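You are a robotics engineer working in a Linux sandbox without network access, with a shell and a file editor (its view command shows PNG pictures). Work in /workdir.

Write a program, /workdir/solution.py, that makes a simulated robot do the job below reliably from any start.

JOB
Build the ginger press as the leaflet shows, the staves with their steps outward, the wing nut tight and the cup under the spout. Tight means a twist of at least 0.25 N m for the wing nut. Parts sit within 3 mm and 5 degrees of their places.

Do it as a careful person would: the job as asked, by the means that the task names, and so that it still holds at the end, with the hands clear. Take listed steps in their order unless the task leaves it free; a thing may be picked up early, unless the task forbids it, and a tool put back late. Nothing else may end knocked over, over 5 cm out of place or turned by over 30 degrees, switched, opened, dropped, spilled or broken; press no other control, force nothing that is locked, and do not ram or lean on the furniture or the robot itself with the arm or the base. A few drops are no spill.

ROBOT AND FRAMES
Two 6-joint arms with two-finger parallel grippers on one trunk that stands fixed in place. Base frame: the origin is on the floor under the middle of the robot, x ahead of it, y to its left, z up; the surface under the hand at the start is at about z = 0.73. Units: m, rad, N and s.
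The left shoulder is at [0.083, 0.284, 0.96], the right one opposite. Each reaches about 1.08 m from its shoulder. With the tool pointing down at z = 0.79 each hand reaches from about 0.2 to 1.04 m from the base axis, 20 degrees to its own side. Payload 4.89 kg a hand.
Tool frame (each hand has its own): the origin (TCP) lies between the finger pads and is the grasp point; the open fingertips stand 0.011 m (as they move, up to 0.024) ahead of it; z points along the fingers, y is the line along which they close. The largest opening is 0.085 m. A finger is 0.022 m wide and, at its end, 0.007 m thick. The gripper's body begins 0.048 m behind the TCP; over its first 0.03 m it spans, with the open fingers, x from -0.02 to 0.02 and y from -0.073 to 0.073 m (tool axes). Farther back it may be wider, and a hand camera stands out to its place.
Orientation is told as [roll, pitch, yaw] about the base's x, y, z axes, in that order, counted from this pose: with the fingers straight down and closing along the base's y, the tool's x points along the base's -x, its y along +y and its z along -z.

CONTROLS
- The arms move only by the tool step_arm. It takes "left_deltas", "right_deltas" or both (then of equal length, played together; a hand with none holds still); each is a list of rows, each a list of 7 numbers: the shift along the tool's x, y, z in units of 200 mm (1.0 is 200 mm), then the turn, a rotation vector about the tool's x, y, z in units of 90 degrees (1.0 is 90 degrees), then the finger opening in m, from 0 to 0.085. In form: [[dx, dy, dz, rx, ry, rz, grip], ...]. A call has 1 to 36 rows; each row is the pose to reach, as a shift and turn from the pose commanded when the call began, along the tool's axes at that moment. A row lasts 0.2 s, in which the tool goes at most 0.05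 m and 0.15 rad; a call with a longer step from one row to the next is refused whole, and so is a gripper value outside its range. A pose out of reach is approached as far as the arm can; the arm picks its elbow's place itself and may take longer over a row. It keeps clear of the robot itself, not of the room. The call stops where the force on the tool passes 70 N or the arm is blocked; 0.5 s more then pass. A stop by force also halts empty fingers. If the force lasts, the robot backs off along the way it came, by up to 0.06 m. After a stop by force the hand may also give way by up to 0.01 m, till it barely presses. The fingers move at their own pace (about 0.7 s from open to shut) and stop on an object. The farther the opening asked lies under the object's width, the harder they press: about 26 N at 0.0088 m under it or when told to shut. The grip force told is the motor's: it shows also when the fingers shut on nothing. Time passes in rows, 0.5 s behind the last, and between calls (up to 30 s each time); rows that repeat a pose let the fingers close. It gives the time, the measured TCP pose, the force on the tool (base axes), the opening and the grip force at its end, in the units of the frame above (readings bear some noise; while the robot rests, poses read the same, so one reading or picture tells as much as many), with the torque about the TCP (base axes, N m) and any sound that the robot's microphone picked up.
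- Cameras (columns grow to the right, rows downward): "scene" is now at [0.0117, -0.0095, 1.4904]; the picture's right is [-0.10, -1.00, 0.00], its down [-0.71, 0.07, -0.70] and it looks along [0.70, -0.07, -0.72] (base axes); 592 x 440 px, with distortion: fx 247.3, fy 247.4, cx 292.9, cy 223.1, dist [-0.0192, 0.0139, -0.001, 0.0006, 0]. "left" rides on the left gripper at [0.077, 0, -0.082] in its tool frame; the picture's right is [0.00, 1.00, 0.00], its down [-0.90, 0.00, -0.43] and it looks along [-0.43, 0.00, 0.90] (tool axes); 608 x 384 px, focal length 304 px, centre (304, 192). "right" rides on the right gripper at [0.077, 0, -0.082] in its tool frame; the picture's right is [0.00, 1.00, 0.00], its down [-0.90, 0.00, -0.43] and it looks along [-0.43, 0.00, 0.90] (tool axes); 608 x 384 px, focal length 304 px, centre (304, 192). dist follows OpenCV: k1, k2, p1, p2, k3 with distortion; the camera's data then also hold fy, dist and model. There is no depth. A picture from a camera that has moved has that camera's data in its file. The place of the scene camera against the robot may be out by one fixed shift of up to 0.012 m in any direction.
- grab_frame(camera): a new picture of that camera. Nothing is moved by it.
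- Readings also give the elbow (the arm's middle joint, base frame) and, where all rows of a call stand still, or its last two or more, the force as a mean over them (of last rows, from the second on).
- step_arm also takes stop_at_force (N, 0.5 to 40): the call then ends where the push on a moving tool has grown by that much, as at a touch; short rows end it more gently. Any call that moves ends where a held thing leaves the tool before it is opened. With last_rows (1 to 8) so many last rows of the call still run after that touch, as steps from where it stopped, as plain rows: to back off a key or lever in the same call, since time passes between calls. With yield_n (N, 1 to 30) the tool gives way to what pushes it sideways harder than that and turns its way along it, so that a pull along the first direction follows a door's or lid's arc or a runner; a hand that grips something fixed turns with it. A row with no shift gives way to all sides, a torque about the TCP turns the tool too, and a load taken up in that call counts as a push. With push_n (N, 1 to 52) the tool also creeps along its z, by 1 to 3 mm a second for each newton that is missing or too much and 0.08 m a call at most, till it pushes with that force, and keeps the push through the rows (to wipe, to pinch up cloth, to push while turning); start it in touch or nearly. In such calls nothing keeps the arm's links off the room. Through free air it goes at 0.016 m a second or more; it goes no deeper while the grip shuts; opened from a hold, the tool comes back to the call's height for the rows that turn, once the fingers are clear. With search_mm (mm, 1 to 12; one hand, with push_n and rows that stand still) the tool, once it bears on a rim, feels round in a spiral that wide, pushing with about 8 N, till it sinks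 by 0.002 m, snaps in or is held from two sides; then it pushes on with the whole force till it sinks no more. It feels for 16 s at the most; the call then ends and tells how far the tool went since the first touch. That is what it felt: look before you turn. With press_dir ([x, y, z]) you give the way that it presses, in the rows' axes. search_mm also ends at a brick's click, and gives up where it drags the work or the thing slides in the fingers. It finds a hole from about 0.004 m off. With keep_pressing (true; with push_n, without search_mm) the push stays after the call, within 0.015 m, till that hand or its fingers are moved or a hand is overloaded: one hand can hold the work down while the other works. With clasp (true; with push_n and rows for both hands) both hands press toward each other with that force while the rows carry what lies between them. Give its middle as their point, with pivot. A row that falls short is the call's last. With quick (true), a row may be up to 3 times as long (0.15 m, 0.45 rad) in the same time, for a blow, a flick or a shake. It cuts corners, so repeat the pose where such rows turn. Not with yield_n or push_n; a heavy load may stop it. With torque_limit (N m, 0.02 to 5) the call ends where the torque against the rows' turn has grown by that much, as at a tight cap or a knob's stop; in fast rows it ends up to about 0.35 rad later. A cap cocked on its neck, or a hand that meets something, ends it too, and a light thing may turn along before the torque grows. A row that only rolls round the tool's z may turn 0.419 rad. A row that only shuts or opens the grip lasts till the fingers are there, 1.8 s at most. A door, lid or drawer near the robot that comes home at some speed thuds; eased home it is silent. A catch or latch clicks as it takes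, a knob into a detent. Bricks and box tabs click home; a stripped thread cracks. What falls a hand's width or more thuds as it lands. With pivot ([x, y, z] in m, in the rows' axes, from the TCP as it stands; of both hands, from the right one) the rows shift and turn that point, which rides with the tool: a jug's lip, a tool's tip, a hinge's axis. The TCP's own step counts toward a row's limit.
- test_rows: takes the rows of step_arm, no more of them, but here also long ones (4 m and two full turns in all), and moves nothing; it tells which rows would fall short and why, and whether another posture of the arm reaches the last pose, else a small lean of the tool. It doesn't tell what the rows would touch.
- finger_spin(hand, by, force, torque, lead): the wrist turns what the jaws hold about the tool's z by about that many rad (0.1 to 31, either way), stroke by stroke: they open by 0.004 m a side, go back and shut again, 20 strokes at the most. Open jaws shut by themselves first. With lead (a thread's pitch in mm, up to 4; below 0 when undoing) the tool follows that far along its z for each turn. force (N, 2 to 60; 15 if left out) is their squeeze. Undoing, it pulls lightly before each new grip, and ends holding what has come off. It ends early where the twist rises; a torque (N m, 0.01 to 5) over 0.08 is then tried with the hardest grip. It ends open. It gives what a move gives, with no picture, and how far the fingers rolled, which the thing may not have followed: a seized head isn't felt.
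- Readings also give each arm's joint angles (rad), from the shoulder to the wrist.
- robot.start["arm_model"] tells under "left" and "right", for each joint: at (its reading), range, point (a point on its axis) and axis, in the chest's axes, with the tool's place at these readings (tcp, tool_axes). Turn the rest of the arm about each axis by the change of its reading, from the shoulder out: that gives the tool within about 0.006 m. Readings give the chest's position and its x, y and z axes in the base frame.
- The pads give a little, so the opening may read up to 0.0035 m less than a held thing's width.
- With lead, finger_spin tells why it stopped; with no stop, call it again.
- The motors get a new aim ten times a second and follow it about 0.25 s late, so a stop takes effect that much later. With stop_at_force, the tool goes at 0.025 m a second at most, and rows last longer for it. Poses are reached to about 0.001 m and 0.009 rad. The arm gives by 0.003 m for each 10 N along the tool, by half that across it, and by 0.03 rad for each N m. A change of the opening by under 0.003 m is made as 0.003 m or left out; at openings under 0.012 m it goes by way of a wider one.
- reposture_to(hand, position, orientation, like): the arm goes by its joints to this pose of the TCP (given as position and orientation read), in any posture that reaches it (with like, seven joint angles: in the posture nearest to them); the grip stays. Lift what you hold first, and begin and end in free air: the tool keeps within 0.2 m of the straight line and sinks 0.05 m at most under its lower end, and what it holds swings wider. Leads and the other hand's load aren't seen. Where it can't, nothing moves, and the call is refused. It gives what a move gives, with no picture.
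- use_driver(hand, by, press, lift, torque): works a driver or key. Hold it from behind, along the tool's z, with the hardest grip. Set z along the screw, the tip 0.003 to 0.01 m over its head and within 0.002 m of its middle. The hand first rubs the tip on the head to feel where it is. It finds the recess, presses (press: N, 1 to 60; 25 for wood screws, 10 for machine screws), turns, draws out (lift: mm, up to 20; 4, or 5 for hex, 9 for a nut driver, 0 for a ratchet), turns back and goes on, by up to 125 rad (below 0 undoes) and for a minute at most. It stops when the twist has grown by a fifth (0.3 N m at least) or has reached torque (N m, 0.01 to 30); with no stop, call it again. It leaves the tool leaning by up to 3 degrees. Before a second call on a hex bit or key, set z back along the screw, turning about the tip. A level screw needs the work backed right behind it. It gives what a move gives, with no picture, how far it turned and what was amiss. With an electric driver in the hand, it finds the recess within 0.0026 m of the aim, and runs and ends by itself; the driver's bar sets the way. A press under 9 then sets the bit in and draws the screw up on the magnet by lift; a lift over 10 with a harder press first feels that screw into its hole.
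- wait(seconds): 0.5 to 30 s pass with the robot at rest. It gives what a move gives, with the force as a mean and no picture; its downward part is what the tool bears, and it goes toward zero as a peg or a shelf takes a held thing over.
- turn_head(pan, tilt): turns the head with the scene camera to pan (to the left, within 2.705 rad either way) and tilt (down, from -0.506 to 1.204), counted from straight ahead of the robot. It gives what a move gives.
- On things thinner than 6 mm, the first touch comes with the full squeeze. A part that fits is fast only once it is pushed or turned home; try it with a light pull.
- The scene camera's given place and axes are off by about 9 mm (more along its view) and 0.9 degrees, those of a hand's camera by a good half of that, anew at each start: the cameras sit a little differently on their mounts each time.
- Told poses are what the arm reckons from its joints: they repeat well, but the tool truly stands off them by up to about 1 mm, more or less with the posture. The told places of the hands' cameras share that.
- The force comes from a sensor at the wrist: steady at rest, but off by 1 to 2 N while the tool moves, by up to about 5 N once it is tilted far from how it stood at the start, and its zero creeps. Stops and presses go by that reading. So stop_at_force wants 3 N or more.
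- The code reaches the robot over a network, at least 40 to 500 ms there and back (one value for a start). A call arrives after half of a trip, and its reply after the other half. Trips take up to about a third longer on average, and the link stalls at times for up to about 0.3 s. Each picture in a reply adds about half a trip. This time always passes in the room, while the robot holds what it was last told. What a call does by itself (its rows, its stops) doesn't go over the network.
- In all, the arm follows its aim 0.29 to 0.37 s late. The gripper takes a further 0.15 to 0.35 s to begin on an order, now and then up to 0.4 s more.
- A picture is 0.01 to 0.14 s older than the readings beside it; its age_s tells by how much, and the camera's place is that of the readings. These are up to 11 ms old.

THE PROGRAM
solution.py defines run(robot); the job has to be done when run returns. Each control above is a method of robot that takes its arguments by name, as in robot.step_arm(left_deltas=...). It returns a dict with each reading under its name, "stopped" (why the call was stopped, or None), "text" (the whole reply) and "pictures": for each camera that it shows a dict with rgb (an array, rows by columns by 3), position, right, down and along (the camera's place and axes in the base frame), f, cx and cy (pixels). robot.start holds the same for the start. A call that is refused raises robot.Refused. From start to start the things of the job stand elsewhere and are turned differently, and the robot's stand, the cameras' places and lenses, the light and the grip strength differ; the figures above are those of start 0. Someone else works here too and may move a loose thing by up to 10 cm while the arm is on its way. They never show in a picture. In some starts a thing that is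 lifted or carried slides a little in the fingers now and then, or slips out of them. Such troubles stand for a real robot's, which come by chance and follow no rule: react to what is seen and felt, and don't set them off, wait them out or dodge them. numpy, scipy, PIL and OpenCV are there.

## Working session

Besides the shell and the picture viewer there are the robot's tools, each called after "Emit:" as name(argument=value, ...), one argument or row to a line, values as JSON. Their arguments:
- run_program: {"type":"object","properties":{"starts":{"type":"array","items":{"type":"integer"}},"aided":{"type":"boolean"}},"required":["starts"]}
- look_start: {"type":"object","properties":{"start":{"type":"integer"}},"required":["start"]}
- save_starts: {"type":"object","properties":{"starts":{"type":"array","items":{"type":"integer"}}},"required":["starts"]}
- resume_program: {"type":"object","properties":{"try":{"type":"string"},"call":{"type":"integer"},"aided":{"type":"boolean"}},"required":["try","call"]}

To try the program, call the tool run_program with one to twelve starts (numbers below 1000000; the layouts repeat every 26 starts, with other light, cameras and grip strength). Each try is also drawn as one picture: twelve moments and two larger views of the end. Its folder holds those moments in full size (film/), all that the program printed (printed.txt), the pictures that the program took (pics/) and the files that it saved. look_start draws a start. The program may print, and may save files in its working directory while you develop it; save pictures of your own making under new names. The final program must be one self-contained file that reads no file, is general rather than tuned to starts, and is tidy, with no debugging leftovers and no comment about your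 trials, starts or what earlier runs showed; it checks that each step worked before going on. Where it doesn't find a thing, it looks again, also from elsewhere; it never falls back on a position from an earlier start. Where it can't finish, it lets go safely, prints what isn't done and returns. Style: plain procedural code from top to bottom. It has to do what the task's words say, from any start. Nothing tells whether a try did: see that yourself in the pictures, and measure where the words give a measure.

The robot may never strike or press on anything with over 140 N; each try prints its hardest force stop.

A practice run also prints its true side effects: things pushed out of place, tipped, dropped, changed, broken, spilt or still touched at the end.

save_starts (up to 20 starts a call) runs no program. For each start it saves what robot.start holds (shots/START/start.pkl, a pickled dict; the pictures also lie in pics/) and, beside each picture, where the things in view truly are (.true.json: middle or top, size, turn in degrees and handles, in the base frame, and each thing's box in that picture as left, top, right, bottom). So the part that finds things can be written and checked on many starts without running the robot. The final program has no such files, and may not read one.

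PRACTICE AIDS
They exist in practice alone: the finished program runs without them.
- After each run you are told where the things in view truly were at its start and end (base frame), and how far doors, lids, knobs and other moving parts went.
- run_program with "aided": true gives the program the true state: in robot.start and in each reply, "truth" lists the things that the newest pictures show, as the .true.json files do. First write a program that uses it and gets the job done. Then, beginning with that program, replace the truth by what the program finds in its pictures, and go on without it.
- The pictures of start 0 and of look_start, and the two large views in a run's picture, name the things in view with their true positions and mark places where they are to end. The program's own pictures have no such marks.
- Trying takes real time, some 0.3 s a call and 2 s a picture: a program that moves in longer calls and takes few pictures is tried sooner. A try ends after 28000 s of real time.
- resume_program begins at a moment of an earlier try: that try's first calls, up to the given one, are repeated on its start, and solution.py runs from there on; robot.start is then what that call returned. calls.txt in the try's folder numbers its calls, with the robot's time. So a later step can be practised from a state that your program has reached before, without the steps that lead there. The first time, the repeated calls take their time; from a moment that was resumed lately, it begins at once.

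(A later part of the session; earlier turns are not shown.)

```bash
cd /workdir && ls src dev && wc -l src/*.py
```

```text
dev:
audit.py
base0.py
build.sh
c1.py
cal10.pkl
cal10left.pkl
cal10right.pkl
cases.pkl
crop.py
dbg.py
e_nut.py
e_strip.py
e_survey.py
ed.py
exp_common.py
g.py
g1.py
lib.py
log10.pkl
m1.py
m2.py
m3.py
m4.py
m5.py
m6.py
m7.py
m8.py
m9.py
mkcases.py
mkresume.py
mock.py
o.sh
resume.py
s1.py
show.py
src_017
src_020
src_021
stress.py
sum.py
t1.py
t10.py
t11.py
t12.py
t13.py
t14.py
t15.py
t16.py
t17.py
t18.py
t19.py
t2.py
t20.py
t21.py
t22.py
t23.py
t24.py
t25.py
t26.py
t27.py
t28.py
t29.py
t3.py
t30.py
t31.py
t32.py
t33.py
t34.py
t4.py
t40.py
t41.py
t42.py
t43.py
t44.py
t45.py
t46.py
t47.py
t6.py
t7.py
t8.py
t9.py
v.py
world_011_start3.pkl
x_drag.py

src:
p1_geom.py
p2a_arm.py
p2b_parts.py
p3_fit.py
p4_move.py
p5_press.py
p6_see.py
p7_plan.py
p8a_handle.py
p8b_nut.py
p9_run.py
   204 src/p1_geom.py
   120 src/p2a_arm.py
   143 src/p2b_parts.py
   173 src/p3_fit.py
   238 src/p4_move.py
   198 src/p5_press.py
   480 src/p6_see.py
   331 src/p7_plan.py
   313 src/p8a_handle.py
   124 src/p8b_nut.py
   102 src/p9_run.py
  2426 total
```

```bash
cd /workdir && cat src/p7_plan.py
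```

```text
# ---------------------------------------------------------------- planning

HOVER, SHUT = 0.05, 0.003
LEAST_CLEARANCE, AMPLE_CLEARANCE = 0.0012, 0.006


def variants(name, pose):
    """All poses in which the part looks as it does at this one."""
    turns = KINDS[name]["turns"]
    return np.array([pose @ flat(0, 0, 0, 2 * np.pi * k / turns) for k in range(turns)])


def seat(name, pose, way, entry=0.0, drops=(0.0015,), push=4.0, on_press=True):
    """A place for a part.

    way: offsets from it that lead there, the first in free air. entry: the height over it at which the part
    enters a narrow opening. drops: heights over it from which the part may be let go. push: the force to enter with.
    """
    return dict(name=name, poses=variants(name, pose), way=[np.array(offset, float) for offset in way], entry=entry,
                drops=drops, push=push, on_press=on_press)


def press_seats(press):
    """The parts' places, in the leaflet's order."""
    def stacked(name, z):
        return seat(name, press @ flat(0, 0, z, 90 * DEG), [UP * (SPINDLE_TOP - z + 0.008)], SPINDLE_TOP - z, (0.0015, 0.006))

    seats = [stacked("puck", 0.0), stacked("puck", 0.02)]
    seats += [seat("stave", press @ slot_pose(number) @ flat(0, 0, -SLOT_DEPTH), [UP * 0.088], SLOT_DEPTH,
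                   (0.0015, 0.006, 0.0085, 0.0105), 9.0) for number in (9, 0, 8, 1, 2, 7, 3, 6, 4, 5)]
    seats += [seat("wide hoop", press @ flat(0, 0, 0, 90 * DEG), [UP * 0.122, UP * 0.074], 0.044, (0.002, 0.005)),
              seat("narrow hoop", press @ flat(0, 0, 0.044, 90 * DEG), [UP * 0.078, UP * 0.03], 0.02)]
    seats += [stacked("plate", 0.04), stacked("block", 0.068), stacked("washer", 0.0843)]
    nut = seat("wing nut", press @ flat(0, 0, NUT_START), [UP * 0.012], SPINDLE_TOP - NUT_START, (-0.001,))
    seats += [dict(nut, poses=np.array([press @ flat(0, 0, NUT_START, yaw) for yaw in np.arange(0, 360, 10) * DEG]))]
    out = -0.05 * press[:3, 1]
    return seats + [seat("cup", press @ frame(CUP_REST), [out + UP * 0.05, out + UP * 0.007, UP * 0.007], 0.004)]


@lru_cache(maxsize=None)
def holds(name):
    """All ways to hold a part: the tool's poses in the part's frame, the widths between the pads and the costs."""
    rows = []
    for point, axis, width, cost in KINDS[name]["grips"]:
        for sign in (1,) if KINDS[name]["turns"] == ROUND and not axis[2] else (1, -1):
            closing, ahead = sign * np.array(axis, float), np.array([0, 1.0, 0]) if axis[2] else -UP
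            square = frame(point)
            square[:3, :3] = np.c_[np.cross(closing, ahead), closing, ahead]
            for angle in np.arange(0, 360, 15) * DEG:
                for aside in (0, 0.006, -0.006):
                    grasp = square @ frame(turn=(0, angle, 0)) @ frame((aside, 0, 0.004 - fingertip(width)))
                    behind_fingers = carry(inverse(grasp), KINDS[name]["model"]["middle"])[0] < -0.045
                    rows.append((grasp, width, cost + 100 * abs(aside) + 1.0 * behind_fingers))
    return [np.array(column) for column in zip(*rows)]


def awkwardness(job, hand, tools, widths, way):
    """The cost of each tool pose for this hand; infinite where it, or the way to it, is out of the question."""
    arms = [posture(hand, tools + frame(offset) - np.eye(4)) for offset in (np.zeros(3), way)]
    spare, roll = np.minimum(*(arm["spare"] for arm in arms)), np.maximum(*(np.abs(arm["roll"]) for arm in arms))
    rise = tools[..., 2, :]
    lean = np.arccos(np.clip(-rise[..., 2], -1, 1))
    lowest = rise[..., 3] + fingertip(widths) * rise[..., 2] - 0.011 * np.abs(rise[..., 0]) - widths / 2 * np.abs(rise[..., 1])
    possible = ((spare > 0.007) & (spare < 0.5) & (roll < ROLL_LIMIT - 0.15) & (lean < 71 * DEG)
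                & (np.abs(rise[..., 1]) < 0.65) & (lowest > job["table z"] + LEAST_CLEARANCE))
    cost = (lean / (40 * DEG)) ** 2 + 25 * np.maximum(0.035 - spare, 0) + 0.1 * roll + 2 * np.abs(rise[..., 1])
    cost += 3.0 * (lean > 62 * DEG)
    return np.where(possible, cost, np.inf)


def sweep(tool, opening, offsets, things, least, limit=AMPLE_CLEARANCE):
    """How near the hand comes to the things along these offsets from a pose; it stops looking once under least."""
    for first, last in zip(offsets, offsets[1:] + offsets[-1:]):
        for offset in np.linspace(first, last, int(norm(last - first) / 0.015) + 1, endpoint=False):
            limit = distance(hand_at(shifted(tool, offset), opening), things, limit)
            if limit < least:
                return limit
    return limit


def tightness(clearance):
    return 0.003 / clearance - 0.003 / AMPLE_CLEARANCE if clearance >= LEAST_CLEARANCE else np.inf


def openings(width):
    """Openings that let a part of this width in or out, each with its cost."""
    return [(float(np.clip(width + more, 0.0125, FULL_OPENING)), cost) for more, cost in ((0.018, 0), (0.011, 0.15), (0.006, 0.4))]


def is_on_press(job, item):
    points = carry(inverse(job["press"]) @ item["pose"], item["model"]["points"])
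    return bool(((np.hypot(*points[:, :2].T) < DISC_RADIUS) & (points[:, 2] > 0)).any())


def way_up(job, item):
    """The lift that frees the part from where it lies: on the press, to over the spindle."""
    lowest = carry(item["pose"], item["model"]["points"])[:, 2].min() - job["press"][2, 3]
    return UP * max(HOVER, is_on_press(job, item) * (SPINDLE_TOP + 0.008 - lowest))


def check_take(job, hand, item, tool, width):
    """The cost for the nearness of other things when the part is taken at this tool pose, and the opening to come with."""
    things, way, best = room(job, item), [np.zeros(3), way_up(job, item)], (np.inf, None)
    closed = sweep(tool, width, way[:1], things, LEAST_CLEARANCE)
    if closed < LEAST_CLEARANCE or sweep(tool, width + 0.004, way[:1], [item], 0.0002, 0.0002) < 0.0002:
        return best
    for opening, cost in openings(width)[:2] if arm_is_clear(hand, tool, things) else ():
        if cost + tightness(closed) < best[0] and sweep(tool, opening, way, [item], 0.002, 0.002) >= 0.002:
            best = min(best, (cost + tightness(sweep(tool, opening, way, things, LEAST_CLEARANCE, closed)), opening),
                       key=lambda entry: entry[0])
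    return best


def check_put(job, hand, item, place, goal, tool, width):
    """The cost for the nearness of other things when the part is put at goal; the height and the opening to let go with."""
    things, best = room(job, item), (np.inf, None)
    for drop in place["drops"]:
        way = [UP * drop] + place["way"][::-1]
        closed = sweep(tool, width, way[:1], things, LEAST_CLEARANCE)
        for opening, cost in openings(width):
            cost += 40 * drop
            if cost + tightness(closed) < best[0]:
                cost += tightness(sweep(tool, opening, way, things, LEAST_CLEARANCE, closed))
                if cost < best[0] and sweep(tool, opening, way, [thing(item["model"], goal)], 0.001, 0.001) >= 0.001:
                    best = (cost, (drop, opening))
    return best if best[1] and arm_is_clear(hand, tool, things) else (np.inf, None)


def cheapest(costs, tables, check, patience=4000):
    """The cheapest column with one row from each table. An entry's cost grows by what check tells, once it is looked at.

    Gives the total, the column and each table's row with check's details; None if nothing is possible.
    """
    details, failures, totals = {}, [0] * len(tables), costs + sum(table.min(0) for table in tables)
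    for _ in range(patience):
        column = int(totals.argmin())
        if np.isinf(totals[column]):
            break
        entries = [(number, int(table[:, column].argmin()), column) for number, table in enumerate(tables)]
        unchecked = [entry for entry in entries if entry not in details]
        if not unchecked:
            return totals[column], column, [(entry[1], details[entry]) for entry in entries]
        number, row, _ = max(unchecked, key=lambda entry: failures[entry[0]])
        more, details[number, row, column] = check(number, row, column)
        failures[number] += np.isinf(more)
        tables[number][row, column] += more
        totals[column] = costs[column] + sum(table[:, column].min() for table in tables)
    return None


def plan(job, item, places, hand=None):
    """The best way for one hand to bring the part to one of the places; None if there is none.

    With a hand given, it is the way for the part as that hand holds it now. The more tries a step has taken, the more
    chance has a say in the grip.
    """
    if hand is None:
        grasps, widths, costs = holds(item["name"])
        hands, chance = list(HANDS), np.clip(0.7 * (job["tries"] - 3), 0, 3)
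        costs = np.tile(costs, 2) + np.repeat(job["dice"].uniform(0, chance, len(costs) // 3), 6)
    else:
        grasps, widths, costs = inverse(item["in hand"])[None], np.array([item["width"]]), np.zeros(1)
        hands = [hand]
    goals = [(place, pose) for place in places for pose in place["poses"]]
    starts = variants(item["name"], item["pose"])
    tools = [np.array([pose for _, pose in goals])[:, None] @ grasps] + ([starts[:, None] @ grasps] if hand is None else [])
    tables = [np.hstack([awkwardness(job, side, poses, widths, way) for side in hands])
              for poses, way in zip(tools, (places[0]["way"][0], way_up(job, item)))]
    tables[0] += np.array([[place.get("cost", 0.0)] for place, _ in goals])

    def check(table, row, column):
        side, hold = hands[column // len(grasps)], column % len(grasps)
        if table == 0:
            return check_put(job, side, item, *goals[row], tools[0][row, hold], widths[hold])
        return check_take(job, side, item, tools[1][row, hold], widths[hold])

    found = cheapest(costs, tables, check)
    if found is None:
        return None
    cost, column, ((row, (drop, release)), *taking) = found
    hold = column % len(grasps)
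    step = dict(item=item, cost=cost, hand=hands[column // len(grasps)], place=goals[row][0], goal=goals[row][1],
                drop=drop, release=release)
    for row, opening in taking:
        step.update(start=starts[row], grasp=grasps[hold], width=widths[hold], opening=opening)
    return step


def handy_spots(job, item):
    """A few spots near both hands where the table is bare and there is room round the part, the handiest first."""
    spots = job["bare spots"]
    points = np.vstack([carry(other["pose"], other["model"]["points"][::5]) for other in standing(job)])
    free = np.array([np.hypot(*(points - spot)[:, :2].T).min() for spot in spots]) - item["model"]["radius"]
    far = np.max([np.linalg.norm(spots - shoulder(hand), axis=1) for hand in HANDS], axis=0)
    costs = (5 * np.maximum(far - 0.85, 0) + 25 * np.maximum(0.05 - free, 0)
             + 14 * np.maximum(0.14 - inland(job, spots[:, 0]), 0))
    chosen = []
    for k in np.argsort(costs):
        if free[k] > 0.015 and len(chosen) < 6 and all(norm(spots[k] - spot) > 0.07 for spot, _ in chosen):
            chosen.append((spots[k], costs[k]))
    return chosen


def table_seats(job, item, rest, heading):
    """Places on the table for the part to lie in this way; upright, those turned toward the heading are the better.

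    Their costs vary a little by chance, so that a place which led nowhere isn't chosen over and over.
    """
    upright, places = rest[2, 2] > 0.99, []
    period = 2 * np.pi / (KINDS[item["name"]]["turns"] if upright else 1)
    for spot, cost in handy_spots(job, item):
        for yaw in np.arange(0, period - 0.01, 30 * DEG):
            extra = upright * 0.4 * abs(wrap(yaw, period)) + job["dice"].uniform(0, 0.5)
            places.append(dict(seat(item["name"], flat(*spot, heading + yaw) @ rest, [UP * 0.04], drops=(0.0,), on_press=False),
                               cost=cost + extra))
    return places


def set_down(job, item, heading, hand=None):
    """A plan that puts the part on the table, as nearly upright as can be; None if there is none."""
    sort = KINDS[item["name"]]
    for rest in sorted(sort["rests"] + sort["tipped"], key=tilt_of):
        places = table_seats(job, item, rest, heading)
        step = plan(job, item, places, hand) if places else None
        if step is not None:
            return dict(step, topples=any(rest is pose for pose in sort["tipped"]))
    return None


def next_plan(job, place):
    """The plan that brings a part to the place or, where one grip won't do, to a better place on the table.

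    A stave that is out of the rack goes before those in it, and must do so if it lies on the press; one that leans
    goes before the one it leans on.
    """
    loose = sorted((item for item in parts_in(job, "loose") if item["name"] == place["name"]),
                   key=lambda item: norm(item["pose"][:2, 3] - job["press"][:2, 3]))
    free, racked = [item for item in loose if "hole" not in item], [item for item in loose if "hole" in item]
    if any(is_on_press(job, item) for item in free):
        racked = []
    ready = [item for item in free if tilt_of(item["pose"]) < 1.0]
    for items, direct in ((ready, True), (free, False), (racked[:3], True), (racked[3:], True), (racked, False)):
        steps = [plan(job, item, [place]) if direct else set_down(job, item, yaw_of(place["poses"][0])) for item in items]
        if any(steps):
            return min(filter(None, steps), key=lambda step: step["cost"] - 10 * direct * tilt_of(step["item"]["pose"]))
    return None


def can_be_taken(job, item, pose):
    """Whether a hand could take the part if it lay at this pose."""
    grasps, widths, costs = holds(item["name"])
    moved, tools = dict(item, pose=pose), variants(item["name"], pose)[:, None] @ grasps
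    job = dict(job, parts=[moved if other is item else other for other in job["parts"]])
    return any(cheapest(costs, [awkwardness(job, hand, tools, widths, way_up(job, moved))],
                        lambda _, row, column: check_take(job, hand, moved, tools[row, column], widths[column]), 200)
               for hand in HANDS)


def roomy_shifts(job, item):
    """Level shifts along which the part would slide freely and stay on the table, those that win most room first."""
    things, points = standing(job, item), carry(item["pose"], item["model"]["points"][::8])
    clutter = np.vstack([carry(other["pose"], other["model"]["points"][::3]) for other in things])
    clutter = clutter[clutter[:, 2] > job["table z"] + 0.004, :2]
    shifts, from_edge = [], inland(job, points[:, 0].min())
    for angle in np.arange(0, 360, 15) * DEG:
        for length in (0.012, 0.025, 0.045, 0.065, 0.09):
            shift = length * level(angle)
            moved = thing(item["model"], shifted(item["pose"], shift + 0.002 * UP))
            if from_edge + shift[0] < min(from_edge - 0.002, 0.06) or distance(moved, things, 0.0) < -0.001:
                break
            free = np.minimum(np.linalg.norm((points + shift)[:, None, :2] - clutter, axis=2).min(1), 0.05).mean()
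            far = max(min(norm(middle_of(moved) - shoulder(hand)) for hand in HANDS), 0.85)
            if length > 0.02:
                shifts.append((free - 0.05 * length - 0.15 * far + job["dice"].uniform(0, 0.003), shift))
    return [shift for _, shift in sorted(shifts, key=lambda entry: -entry[0])]


def top_spots(item):
    """Spots on the part's top for a fingertip to bear on, each with a cost for lying off the middle or at an edge."""
    points, spots = carry(item["pose"], item["model"]["points"]), []
    top = points[points[:, 2] > points[:, 2].max() - 0.003]
    for reach, cost in ((0.018, 0.0), (0.005, 0.7)):
        for point in top:
            spot = top[np.linalg.norm(top - point, axis=1) < reach].mean(0)
            if all(norm(spot - other) > 0.012 or other_cost < cost for other, other_cost in spots):
                spots.append((spot, cost))
    return [(spot, cost + 20 * norm((spot - middle_of(item))[:2])) for spot, cost in spots]


def fingertip_holds(job, item):
    """Some of the easiest hands and tool poses with which the shut fingers bear on the part and on nothing else."""
    corners = np.c_[rectangle(-0.011, 0.011, -0.0085, 0.0085), np.full(4, fingertip(SHUT))]
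    things, lift, turns, found = room(job, item), way_up(job, item), [], []
    for lean, heading, roll in product(range(0, 61, 15), range(0, 360, 30), range(0, 360, 90)):
        turn = leaning(np.zeros(3), heading * DEG, lean * DEG) @ flat(0, 0, 0, roll * DEG)
        tips = carry(turn, corners)
        if lean or not roll:
            turns.append(shifted(turn, -tips[tips[:, 2] < tips[:, 2].min() + 0.001].mean(0)))
    tools, costs = map(np.array, zip(*[(shifted(turn, spot), cost) for spot, cost in top_spots(item) for turn in turns]))
    costs = np.array([costs + awkwardness(job, hand, tools, SHUT, lift) for hand in HANDS]).ravel()
    for k in np.argsort(costs + job["dice"].uniform(0, 1, len(costs)))[:np.isfinite(costs).sum()]:
        hand, tool = list(HANDS)[k // len(tools)], tools[k % len(tools)]
        clearance = sweep(tool, SHUT, [-0.001 * UP, lift], things, 0.0015)
        if clearance >= 0.0015 and arm_is_clear(hand, tool, things):
            found.append((costs[k] + tightness(clearance), hand, tool))
        if len(found) == 60:
            break
    return [entry[1:] for entry in sorted(found, key=lambda entry: entry[0])]


def plan_drag(job, item):
    """A hand, its pose on the part and a shift that brings the part into the open; None if there is no way.

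    A shift after which the part can be taken is preferred.
    """
    things, lift, holds_on_top, drags = room(job, item), way_up(job, item), fingertip_holds(job, item), []
    for shift in roomy_shifts(job, item):
        way = [share * shift for share in (1, 0.75, 0.5, 0.25)] + [shift + lift, shift]
        for hand, tool in holds_on_top:
            if (reachable(hand, np.array([shifted(tool, offset) for offset in way]), 0.007).all()
                    and sweep(tool, SHUT, way, things, 0.0015, 0.0015) >= 0.0015
                    and arm_is_clear(hand, shifted(tool, shift), things)):
                drags.append((hand, tool, shift))
                if can_be_taken(job, item, shifted(item["pose"], shift)):
                    return drags[-1]
                break
        if len(drags) == 25:
            break
    return drags[0] if drags else None
```

```bash
cd /workdir && cat src/p8a_handle.py src/p9_run.py
```

```text
# ---------------------------------------------------------------- taking and putting

SQUEEZE = {"puck": 0.007, "cup": 0.005}
DRAG_FORCE = 4.0
IN_HAND = (0.003, 0.0007, 0.003, 0.02, 0.1, 0.02)
SLIDES = [frame((x, 0, z), (0, turn * DEG, 0)) for turn in (0, 12, -12)
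          for x, z in ((0, 0), (0, 0.005), (0, -0.005), (0.005, 0), (-0.005, 0), (0, 0.01))]
SEATED = (0.002, 0.002, 0.003, 0.03, 0.03, 0.05)
FEELERS = [radius * level(2 * np.pi * k / count) for radius, count in ((0, 1), (0.0012, 4), (0.0024, 6)) for k in range(count)]


def settle(job, hand, goal, point):
    """Moves to goal and trims the aim until this point of the tool truly stands where it should."""
    aim = goal
    for _ in range(3):
        stopped = move(job, hand, aim, stride=0.012, swing=0.06)
        if stopped:
            raise Setback(stopped)
        off = carry(goal, point) - carry(job["tool"][hand], point)
        if np.abs(off[:2]).max() < 0.0006:
            break
        aim = shifted(aim, 0.8 * off)
    return aim


def last_look(job, hand, item):
    """The part's pose in a new picture from just above, and how sure that is. A racked stave goes by the whole rack."""
    view = take_view(job, hand)
    if "hole" not in item:
        return judge([view], item["name"], item, standing(job, item))
    rack = thing(rack_with([other["hole"] for other in job["parts"] if "hole" in other]), job["fixtures"]["rack"]["pose"])
    rack, share = fit_pose([view], rack, beside_rack(job), (0.003, 0.003, 0.0003, 0.003, 0.003, 0.03), reaches=(4, 2.5, 1.5))
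    say("  rack", round(share, 2), (difference(rack["pose"], job["fixtures"]["rack"]["pose"])[[0, 1, 2, 5]] * (1000, 1000, 1000, 1 / DEG)).round(1))
    if share < 0.3:
        return item["pose"], 0.0
    set_rack(job, rack["pose"])
    return judge([view], "stave", item, standing(job, item), RACKED, reaches=(2.5, 1.5))


def miss(item, what):
    """Notes that the part isn't as it was thought to be, so that it is looked for anew."""
    item.update(state="lost", misses=item.get("misses", 0) + 1)
    if item["misses"] > 1:
        item.pop("hole", None)
    raise Setback(what % item["name"])


def take(job, step):
    """Picks the part up, after a last look at it from just above."""
    hand, item, tool = step["hand"], step["item"], step["start"] @ step["grasp"]
    own_turn, lift = inverse(item["pose"]) @ step["start"], way_up(job, item)
    make_room(job, hand, [tool, shifted(tool, lift)], step["opening"])
    job["grip"][hand] = step["opening"]
    go(job, hand, shifted(tool, lift))
    pose, sureness = last_look(job, hand, item)
    moved = difference(pose @ own_turn @ step["grasp"], tool)
    say("  seen", item["name"], round(sureness, 2), (moved[:3] * 1000).round(1), (moved[3:] / DEG).round(1))
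    if sureness < 0.4:
        miss(item, "the %s isn't where it was")
    item["pose"], tool = pose @ own_turn, nudged(tool, moved)
    if norm(moved[:3]) > 0.004 or norm(moved[3:]) > 12 * DEG:
        raise Setback("the %s has shifted" % item["name"])
    job["way out"][hand] = [shifted(tool, lift)]
    aim = settle(job, hand, shifted(tool, lift - UP * 0.02), np.zeros(3))
    stopped = move(job, hand, shifted(aim, UP * 0.02 - lift), stride=0.004, stop_at_force=7)
    if stopped and job["tool"][hand][2, 3] > tool[2, 3] + 0.002:
        miss(item, "the fingers met something over the %s")
    width = set_grip(job, hand, step["width"] - SQUEEZE.get(item["name"], 0.012))
    say("  grip", round(step["width"] * 1000, 1), round(width * 1000, 1), job["reply"][hand + "_gripper_force"], job["reply"][hand + "_ft_force"], (difference(job["tool"][hand], tool)[:3] * 1000).round(1))
    if not -0.004 < width - step["width"] < 0.0025:
        set_grip(job, hand, step["opening"])
        miss(item, "the fingers didn't close on the %s as they should")
    item.pop("hole", None)
    item.update({"state": "held", "in hand": inverse(step["grasp"]), "width": step["width"]})
    job["load"][hand] = item
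    back_out(job, hand)


def drag(job, item):
    """Drags a part that lies too near to other things into the open, with the shut fingers pressing lightly on it."""
    found = plan_drag(job, item)
    say("  drag", found and (found[0], found[1][:3, 3].round(3).tolist(), found[1][2, :3].round(2).tolist(), found[2][:2].round(3).tolist()))
    if found is not None:
        (hand, tool, shift), lift = found, way_up(job, item)
        make_room(job, hand, [shifted(tool, offset) for offset in (lift, 0, shift, shift + lift)], SHUT)
        set_grip(job, hand, SHUT)
        go(job, hand, shifted(tool, lift))
        job["way out"][hand] = [job["aim"][hand]]
        push = float(np.clip(DRAG_FORCE + force_on(job, hand)[2], 1, 10))
        lower(job, hand, lift[2])
        say("  touch", round(push, 1), (difference(job["tool"][hand], tool)[:3] * 1000).round(1))
        if abs(job["tool"][hand][2, 3] - tool[2, 3]) < 0.005:
            start = job["aim"][hand]
            play(job, hand, [start] * 3 + between(hand, start, shifted(start, shift), 0.003, 0.05),
                 push_n=push, press_dir=(-start[2, :3]).tolist())
            job["way out"][hand] = [shifted(tool, shift + lift)]
            item["pose"] = shifted(item["pose"], shift)
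    miss(item, "there was no room to take the %s")


def post_observer(job, hand, target, tools):
    """Brings the other hand's camera to where it sees the target from another side than this hand's does at tools[0]."""
    other, opening = OTHER[hand], job["width"][hand] + 0.02
    own_view = unit(carry(tools[0], CAMERA_AT) - target)
    job["grip"][other] = FULL_OPENING

    def suits(pose):
        eye = carry(pose, CAMERA_AT)
        return (norm(target - eye) < 0.34 and unit(target - eye) @ pose[:3, :3] @ CAMERA_ALONG > 0.96
                and abs(unit(eye - target) @ own_view) < 0.8 and unit(eye - target)[2] < 0.8
                and np.isinf(first_hit([hand_at(tools[0], job["width"][hand])], eye, (target - eye)[None], 0.004)[0])
                and all(arms_are_apart(other, pose, FULL_OPENING, tool, min(opening, FULL_OPENING)) for tool in tools))

    if suits(job["aim"][other]) and job["width"][other] > 0.08:
        return
    pose = viewpoint(job, other, target, bearing(other, target) - 22 * DEG * HANDS[other], 55 * DEG, 0.0, 0.23, suits)
    if pose is None or not try_going(job, other, pose):
        say("  no observer")
        try_going(job, other, parked(other))


def anchored(job, view, things):
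    """The view with its camera shifted a little, so that the disc and the spindle show where they stand."""
    press, shift = job["press"], np.zeros(3)
    covers = [item for item in things if "name" in item]
    open_rims = np.ones(len(DISC_EDGES), bool)
    for item in covers:
        open_rims &= gap(item["model"]["solids"], carry(inverse(item["pose"]) @ press, DISC_EDGES[:, :3])) > 0.002
    for reach in (3, 2):
        moved = dict(view, camera=shifted(view["camera"], shift))
        *disc, weights = match_disc(moved, press, reach, covers + [job["fixtures"]["spindle"]])
        points, targets, normals, weights = (np.concatenate(pair) for pair in zip(
            (*disc, weights * open_rims), match_edges(moved, job["fixtures"]["spindle"], reach, covers)))
        shift = solve(lambda x: dot(project(view, carry(press, points) - x) - targets, normals), weights, [0.0007] * 3, shift, 0.5)
    say("    anchor", view["hand"], (shift * 1000).round(1), round(weights.sum()))
    return dict(view, camera=shifted(view["camera"], shift))


def views_of(job, item, hands, on_press):
    """New pictures from those of the hands that have the part in view."""
    views = []
    for hand in hands:
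        tool = job["tool"][hand]
        if unit(middle_of(item) - carry(tool, CAMERA_AT)) @ tool[:3, :3] @ CAMERA_ALONG > 0.75:
            view = take_view(job, hand)
            views.append(anchored(job, view, standing(job, item) + [item]) if on_press else view)
    return views


def measure_load(job, hand, on_press):
    """Finds out from pictures how the part lies in the hand, where it may have slid. Tells whether it was made out."""
    item, tool = job["load"][hand], job["tool"][hand]
    item["pose"] = tool @ item["in hand"]
    views, things = views_of(job, item, HANDS if on_press else [hand], on_press), standing(job)
    if not views:
        return False
    pads = tool @ frame((0, 0, fingertip(item["width"]) - 0.007))
    fits = [judge(views, item["name"], item, things, IN_HAND, axes=pads, reaches=(3, 2.5, 1.5))]
    for slide in SLIDES if fits[0][1] < 0.68 else SLIDES[:1]:
        guess = dict(item, pose=pads @ slide @ inverse(pads) @ item["pose"])
        fits.append(judge(views, item["name"], guess, things, IN_HAND, axes=pads @ slide))
    pose, sureness = max(fits, key=lambda fit: fit[1] + 0.03 * (fit is fits[0]))
    change = difference(inverse(pads) @ pose @ inverse(item["pose"]) @ pads, np.eye(4))
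    say("  in hand", len(views), round(fits[0][1], 2), round(sureness, 2), (change[:3] * 1000).round(1), (change[3:] / DEG).round(1), "foot", (difference(pose, item["pose"])[:3] * 1000).round(1), "w", round(job["width"][hand] * 1000, 1))
    if sureness > 0.35:
        item.update({"pose": pose, "in hand": inverse(tool) @ pose})
    return sureness > 0.35


def line_up(job, step, offset):
    """Holds the part at this offset from its goal, going by pictures of it."""
    hand, item, on_press = step["hand"], step["item"], step["place"]["on_press"]
    for _ in range(4):
        if not measure_load(job, hand, on_press) and on_press:
            raise Setback("the %s wasn't made out in the hand" % item["name"])
        off = difference(shifted(step["goal"], offset), item["pose"])
        small = norm(off[:3]) < 0.003 and norm(off[3:]) < 2.5 * DEG
        if not small:
            tool = tool_for(job, step, np.zeros(3))
            details = check_put(job, hand, item, step["place"], step["goal"], tool, item["width"])[1]
            if details is None or not reachable(hand, np.array([tool, tool_for(job, step, offset)])).all():
                if not on_press and norm(off[3:]) < 6 * DEG:
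                    return
                raise Setback("the %s has slid too far in the hand" % item["name"])
            step["drop"], step["release"] = details
            make_room(job, hand, [tool, tool_for(job, step, offset)], job["width"][hand])
        move(job, hand, tool_for(job, step, offset), stride=0.01, swing=0.05)
        if small:
            return
    raise Setback("the %s doesn't keep still in the hand" % item["name"])


def tool_for(job, step, offset):
    return shifted(step["goal"], offset) @ inverse(step["item"]["in hand"])


def height_over_goal(job, step):
    return (job["tool"][step["hand"]] @ step["item"]["in hand"])[2, 3] - step["goal"][2, 3]


def insert(job, step):
    """Lowers the part into its place; where it bears on the rim of the opening, it tries a little to each side."""
    hand, drop, entry, push = step["hand"], step["drop"], step["place"]["entry"], step["place"]["push"]
    foot = step["item"]["in hand"][:3, 3]
    if height_over_goal(job, step) > entry + 0.012:
        stopped = move(job, hand, tool_for(job, step, UP * (entry + 0.007)), stride=0.005, stop_at_force=5)
        if stopped:
            raise Setback("the %s met something on its way down" % step["place"]["name"])
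    rim = entry - min(0.004, entry / 2)
    for feeler in FEELERS:
        aim = settle(job, hand, tool_for(job, step, UP * (entry + 0.003) + feeler), foot)
        depth = entry + 0.003 - max(drop, entry - 0.007)
        stopped = move(job, hand, shifted(aim, -UP * depth), stride=0.0015, stop_at_force=push)
        say("  entry", (feeler * 1000).round(1), "off", ((carry(job["tool"][hand], foot) - step["goal"][:3, 3]) * 1000).round(1), bool(stopped), job["reply"][hand + "_ft_force"])
        if not stopped or height_over_goal(job, step) < rim:
            break
        rim = max(rim, height_over_goal(job, step) - 0.0025)
        move(job, hand, aim)
    else:
        raise Setback("the %s doesn't go into its place" % step["place"]["name"])
    rest = height_over_goal(job, step) - drop
    if rest > 0.001:
        stopped = move(job, hand, shifted(job["aim"][hand], -UP * rest), stride=0.004, stop_at_force=push + 2)
        say("  down", round(height_over_goal(job, step) * 1000, 1), bool(stopped), job["reply"][hand + "_ft_force"])
        if stopped and height_over_goal(job, step) > max(step["place"]["drops"]) + 0.003:
            raise Setback("the %s sticks on its way down" % step["place"]["name"])


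def lower(job, hand, height):
    """Lowers the hand's load, which hangs at about this height, until it bears on something."""
    for depth, stride in ((height - 0.006, 0.004), (0.012, 0.001)):
        if move(job, hand, shifted(job["aim"][hand], -UP * depth), stride=stride, stop_at_force=4):
            return


def release(job, hand, opening, **record):
    """Lets go, notes what has become of the part and draws back."""
    job["load"][hand].update(record)
    job["load"][hand] = None
    set_grip(job, hand, opening)
    back_out(job, hand)


def put(job, step):
    """Puts the held part in its place, lets go and draws back."""
    hand, place, item = step["hand"], step["place"], step["item"]
    tools = [tool_for(job, step, offset) for offset in place["way"] + [np.zeros(3)]]
    if place["on_press"]:
        item["goal"] = step["goal"]
    make_room(job, hand, tools, step["release"])
    go(job, hand, tools[0])
    if place["on_press"]:
        post_observer(job, hand, step["goal"][:3, 3] + place["way"][0], tools)
    for number, offset in enumerate(place["way"]):
        if number and move(job, hand, tool_for(job, step, offset), stride=0.005, stop_at_force=5):
            raise Setback("the %s met something on its way" % item["name"])
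        line_up(job, step, offset)
        job["way out"][hand].append(job["aim"][hand])
    if place["on_press"]:
        insert(job, step)
    else:
        lower(job, hand, height_over_goal(job, step))
        say("  lowered", round(height_over_goal(job, step) * 1000, 1))
    state = "placed" if place["on_press"] else "lost" if step["topples"] else "loose"
    release(job, hand, step["release"], pose=step["goal"], state=state, put_by=hand)


def lay_aside(job, hand):
    """Sets the hand's load on the table: in a way in which it can lie or, failing that, just as it is held."""
    item = job["load"][hand]
    step = set_down(job, item, yaw_of(item["pose"]), hand)
    say("set down", item["name"], step and step["goal"][:3, 3].round(3).tolist())
    if step is not None:
        return put(job, step)
    tool = job["aim"][hand]
    for spot, _ in handy_spots(job, item):
        if try_going(job, hand, shifted(tool, spot + 0.14 * UP - tool[:3, 3])):
            break
    job["way out"][hand] = [job["aim"][hand]]
    lower(job, hand, carry(job["aim"][hand] @ item["in hand"], item["model"]["points"])[:, 2].min() - job["table z"])
    return release(job, hand, item["width"] + 0.018, pose=job["tool"][hand] @ item["in hand"], state="lost")


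def sits_at(item, pose, goal):
    """Whether the part at this pose is where the goal puts it, and turned as it should be."""
    off = carry(pose, item["model"]["middle"]) - carry(goal, item["model"]["middle"])
    turns = ROUND if item["name"] == "wing nut" else KINDS[item["name"]]["turns"]
    turned = turns != ROUND and abs(wrap(yaw_of(pose) - yaw_of(goal), 2 * np.pi / turns)) > 4.5 * DEG
    return norm(off[:2]) < (0.0028 if item["name"] == "cup" else 0.004) and off[2] < 0.003 and tilt_of(pose) < 5 * DEG and not turned


def check_seat(job, item):
    """Makes sure by pictures, if need be from other sides, that the part sits in the place where it was put."""
    views, things, middle, hand = views_of(job, item, HANDS, True), standing(job, item), middle_of(item), item["put_by"]
    for turn in (None, 0, 45 * DEG, -45 * DEG):
        if turn is not None:
            side = viewpoint(job, hand, middle, bearing(hand, middle) + turn, 55 * DEG, 0.0, 0.22)
            if side is None:
                continue
            go(job, hand, side)
            views = views[-1:] + views_of(job, item, [hand], True)
        if not views:
            continue
        fits = [judge(views, item["name"], dict(item, pose=shifted(item["pose"], UP * rise)), things, SEATED)
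                for rise in (0, 0.005, 0.01)]
        pose, sureness = max(fits, key=lambda fit: fit[1] + 0.03 * (fit is fits[0]))
        say("  seated", len(views), [round(f[1], 2) for f in fits], ((middle_of(dict(item, pose=pose)) - middle) * 1000).round(1), (difference(pose, item["pose"])[3:] / DEG).round(1))
        if sureness > 0.43 and sits_at(item, pose, item["pose"]):
            item["state"] = "fitted"
            return
    miss(item, "the %s doesn't sit in its place")


# ---------------------------------------------------------------- the job

def clear_hands(job):
    """Draws both hands back into free air and sets down what one of them still holds."""
    for hand in HANDS:
        if job["load"][hand] is None and job["way out"][hand] and job["reply"][hand + "_gripper_force"] > 5:
            set_grip(job, hand, job["width"][hand] + 0.014)
        back_out(job, hand)
    for hand in HANDS:
        if job["load"][hand] is not None:
            lay_aside(job, hand)


def fill(job, place):
    """Brings a part of the right kind to its place or on its way there, unless one has fallen right into it."""
    loose = [item for item in parts_in(job, "loose") if item["name"] == place["name"]]
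    for item in loose:
        if sits_at(item, item["pose"], place["poses"][0]):
            say("already in place", item["name"])
            item["state"] = "fitted"
            return
    step = next_plan(job, place)
    if step is None:
        drag(job, min(loose, key=lambda item: "hole" in item))
    say(place["name"], "t=%d" % job["reply"]["clock"], "call", job["robot"].n, "press" if step["place"]["on_press"] else ("table", step["goal"][:3, 3].round(3).tolist()), describe(step))
    job["tag"] = place["name"]
    take(job, step)
    put(job, step)


def new_job(robot):
    job = dict(robot=robot, tool={}, width={}, aim={}, fixtures={}, grip=dict.fromkeys(HANDS, FULL_OPENING),
               offset={hand: np.zeros(3) for hand in HANDS}, mount={hand: np.eye(4) for hand in HANDS},
               zoom=dict.fromkeys(HANDS, 1.0), load=dict.fromkeys(HANDS), dice=np.random.default_rng(0))
    job["table z"], job["way out"] = 0.73, {hand: [] for hand in HANDS}
    job["parts"] = [dict(part("stave", None), state="lost", hole=hole) for hole in range(len(RACK_HOLES))]
    job["parts"] += [dict(part(name, None), state="lost") for name in ["puck", *KINDS] if name != "stave"]
    note(job, robot.start)
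    return job


def next_step(job):
    """Does the next thing that is to be done. Tells whether the job is finished."""
    clear_hands(job)
    if "bare spots" not in job:
        get_bearings(job)
    for item in parts_in(job, "placed"):
        check_seat(job, item)
    for item in parts_in(job, "fitted"):
        if item["name"] == "wing nut" and not item.get("tight"):
            job["tag"] = "screw"
            tighten(job, item)
    seats = press_seats(job["press"])[len(parts_in(job, "fitted")):]
    if seats:
        look_for_lost(job)
        fill(job, seats[0])
    return not seats


def build_press(job):
    """Goes through the steps, each with a limited number of tries."""
    tries = {}
    while True:
        done = len(parts_in(job, "fitted"))
        job["tries"] = tries[done] = tries.get(done, 0) + 1
        if job["tries"] > 25:
            raise Unfinished("too many tries at one step")
        try:
            if next_step(job):
                return
        except (Setback, job["robot"].Refused) as setback:
            say("SETBACK", setback)
            print("Trying again:", setback)


def withdraw(job):
    """Empties the hands and parks them clear of the work."""
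    for _ in range(3):
        try:
            clear_hands(job)
            for hand in HANDS:
                go(job, hand, parked(hand))
            return
        except (Setback, job["robot"].Refused) as setback:
            print("While drawing the hands back:", setback)


def run(robot):
    job = new_job(robot)
    try:
        build_press(job)
        say("DONE", job["reply"]["clock"])
        print("The press is built.")
    except Unfinished as reason:
        say("UNFINISHED", reason)
        print("Not finished:", reason)
        print("Not in place:", ", ".join(item["name"] for item in job["parts"] if item["state"] != "fitted") or "nothing")
        if not any(item.get("tight") for item in job["parts"]):
            print("The wing nut isn't tight.")
    withdraw(job)
```

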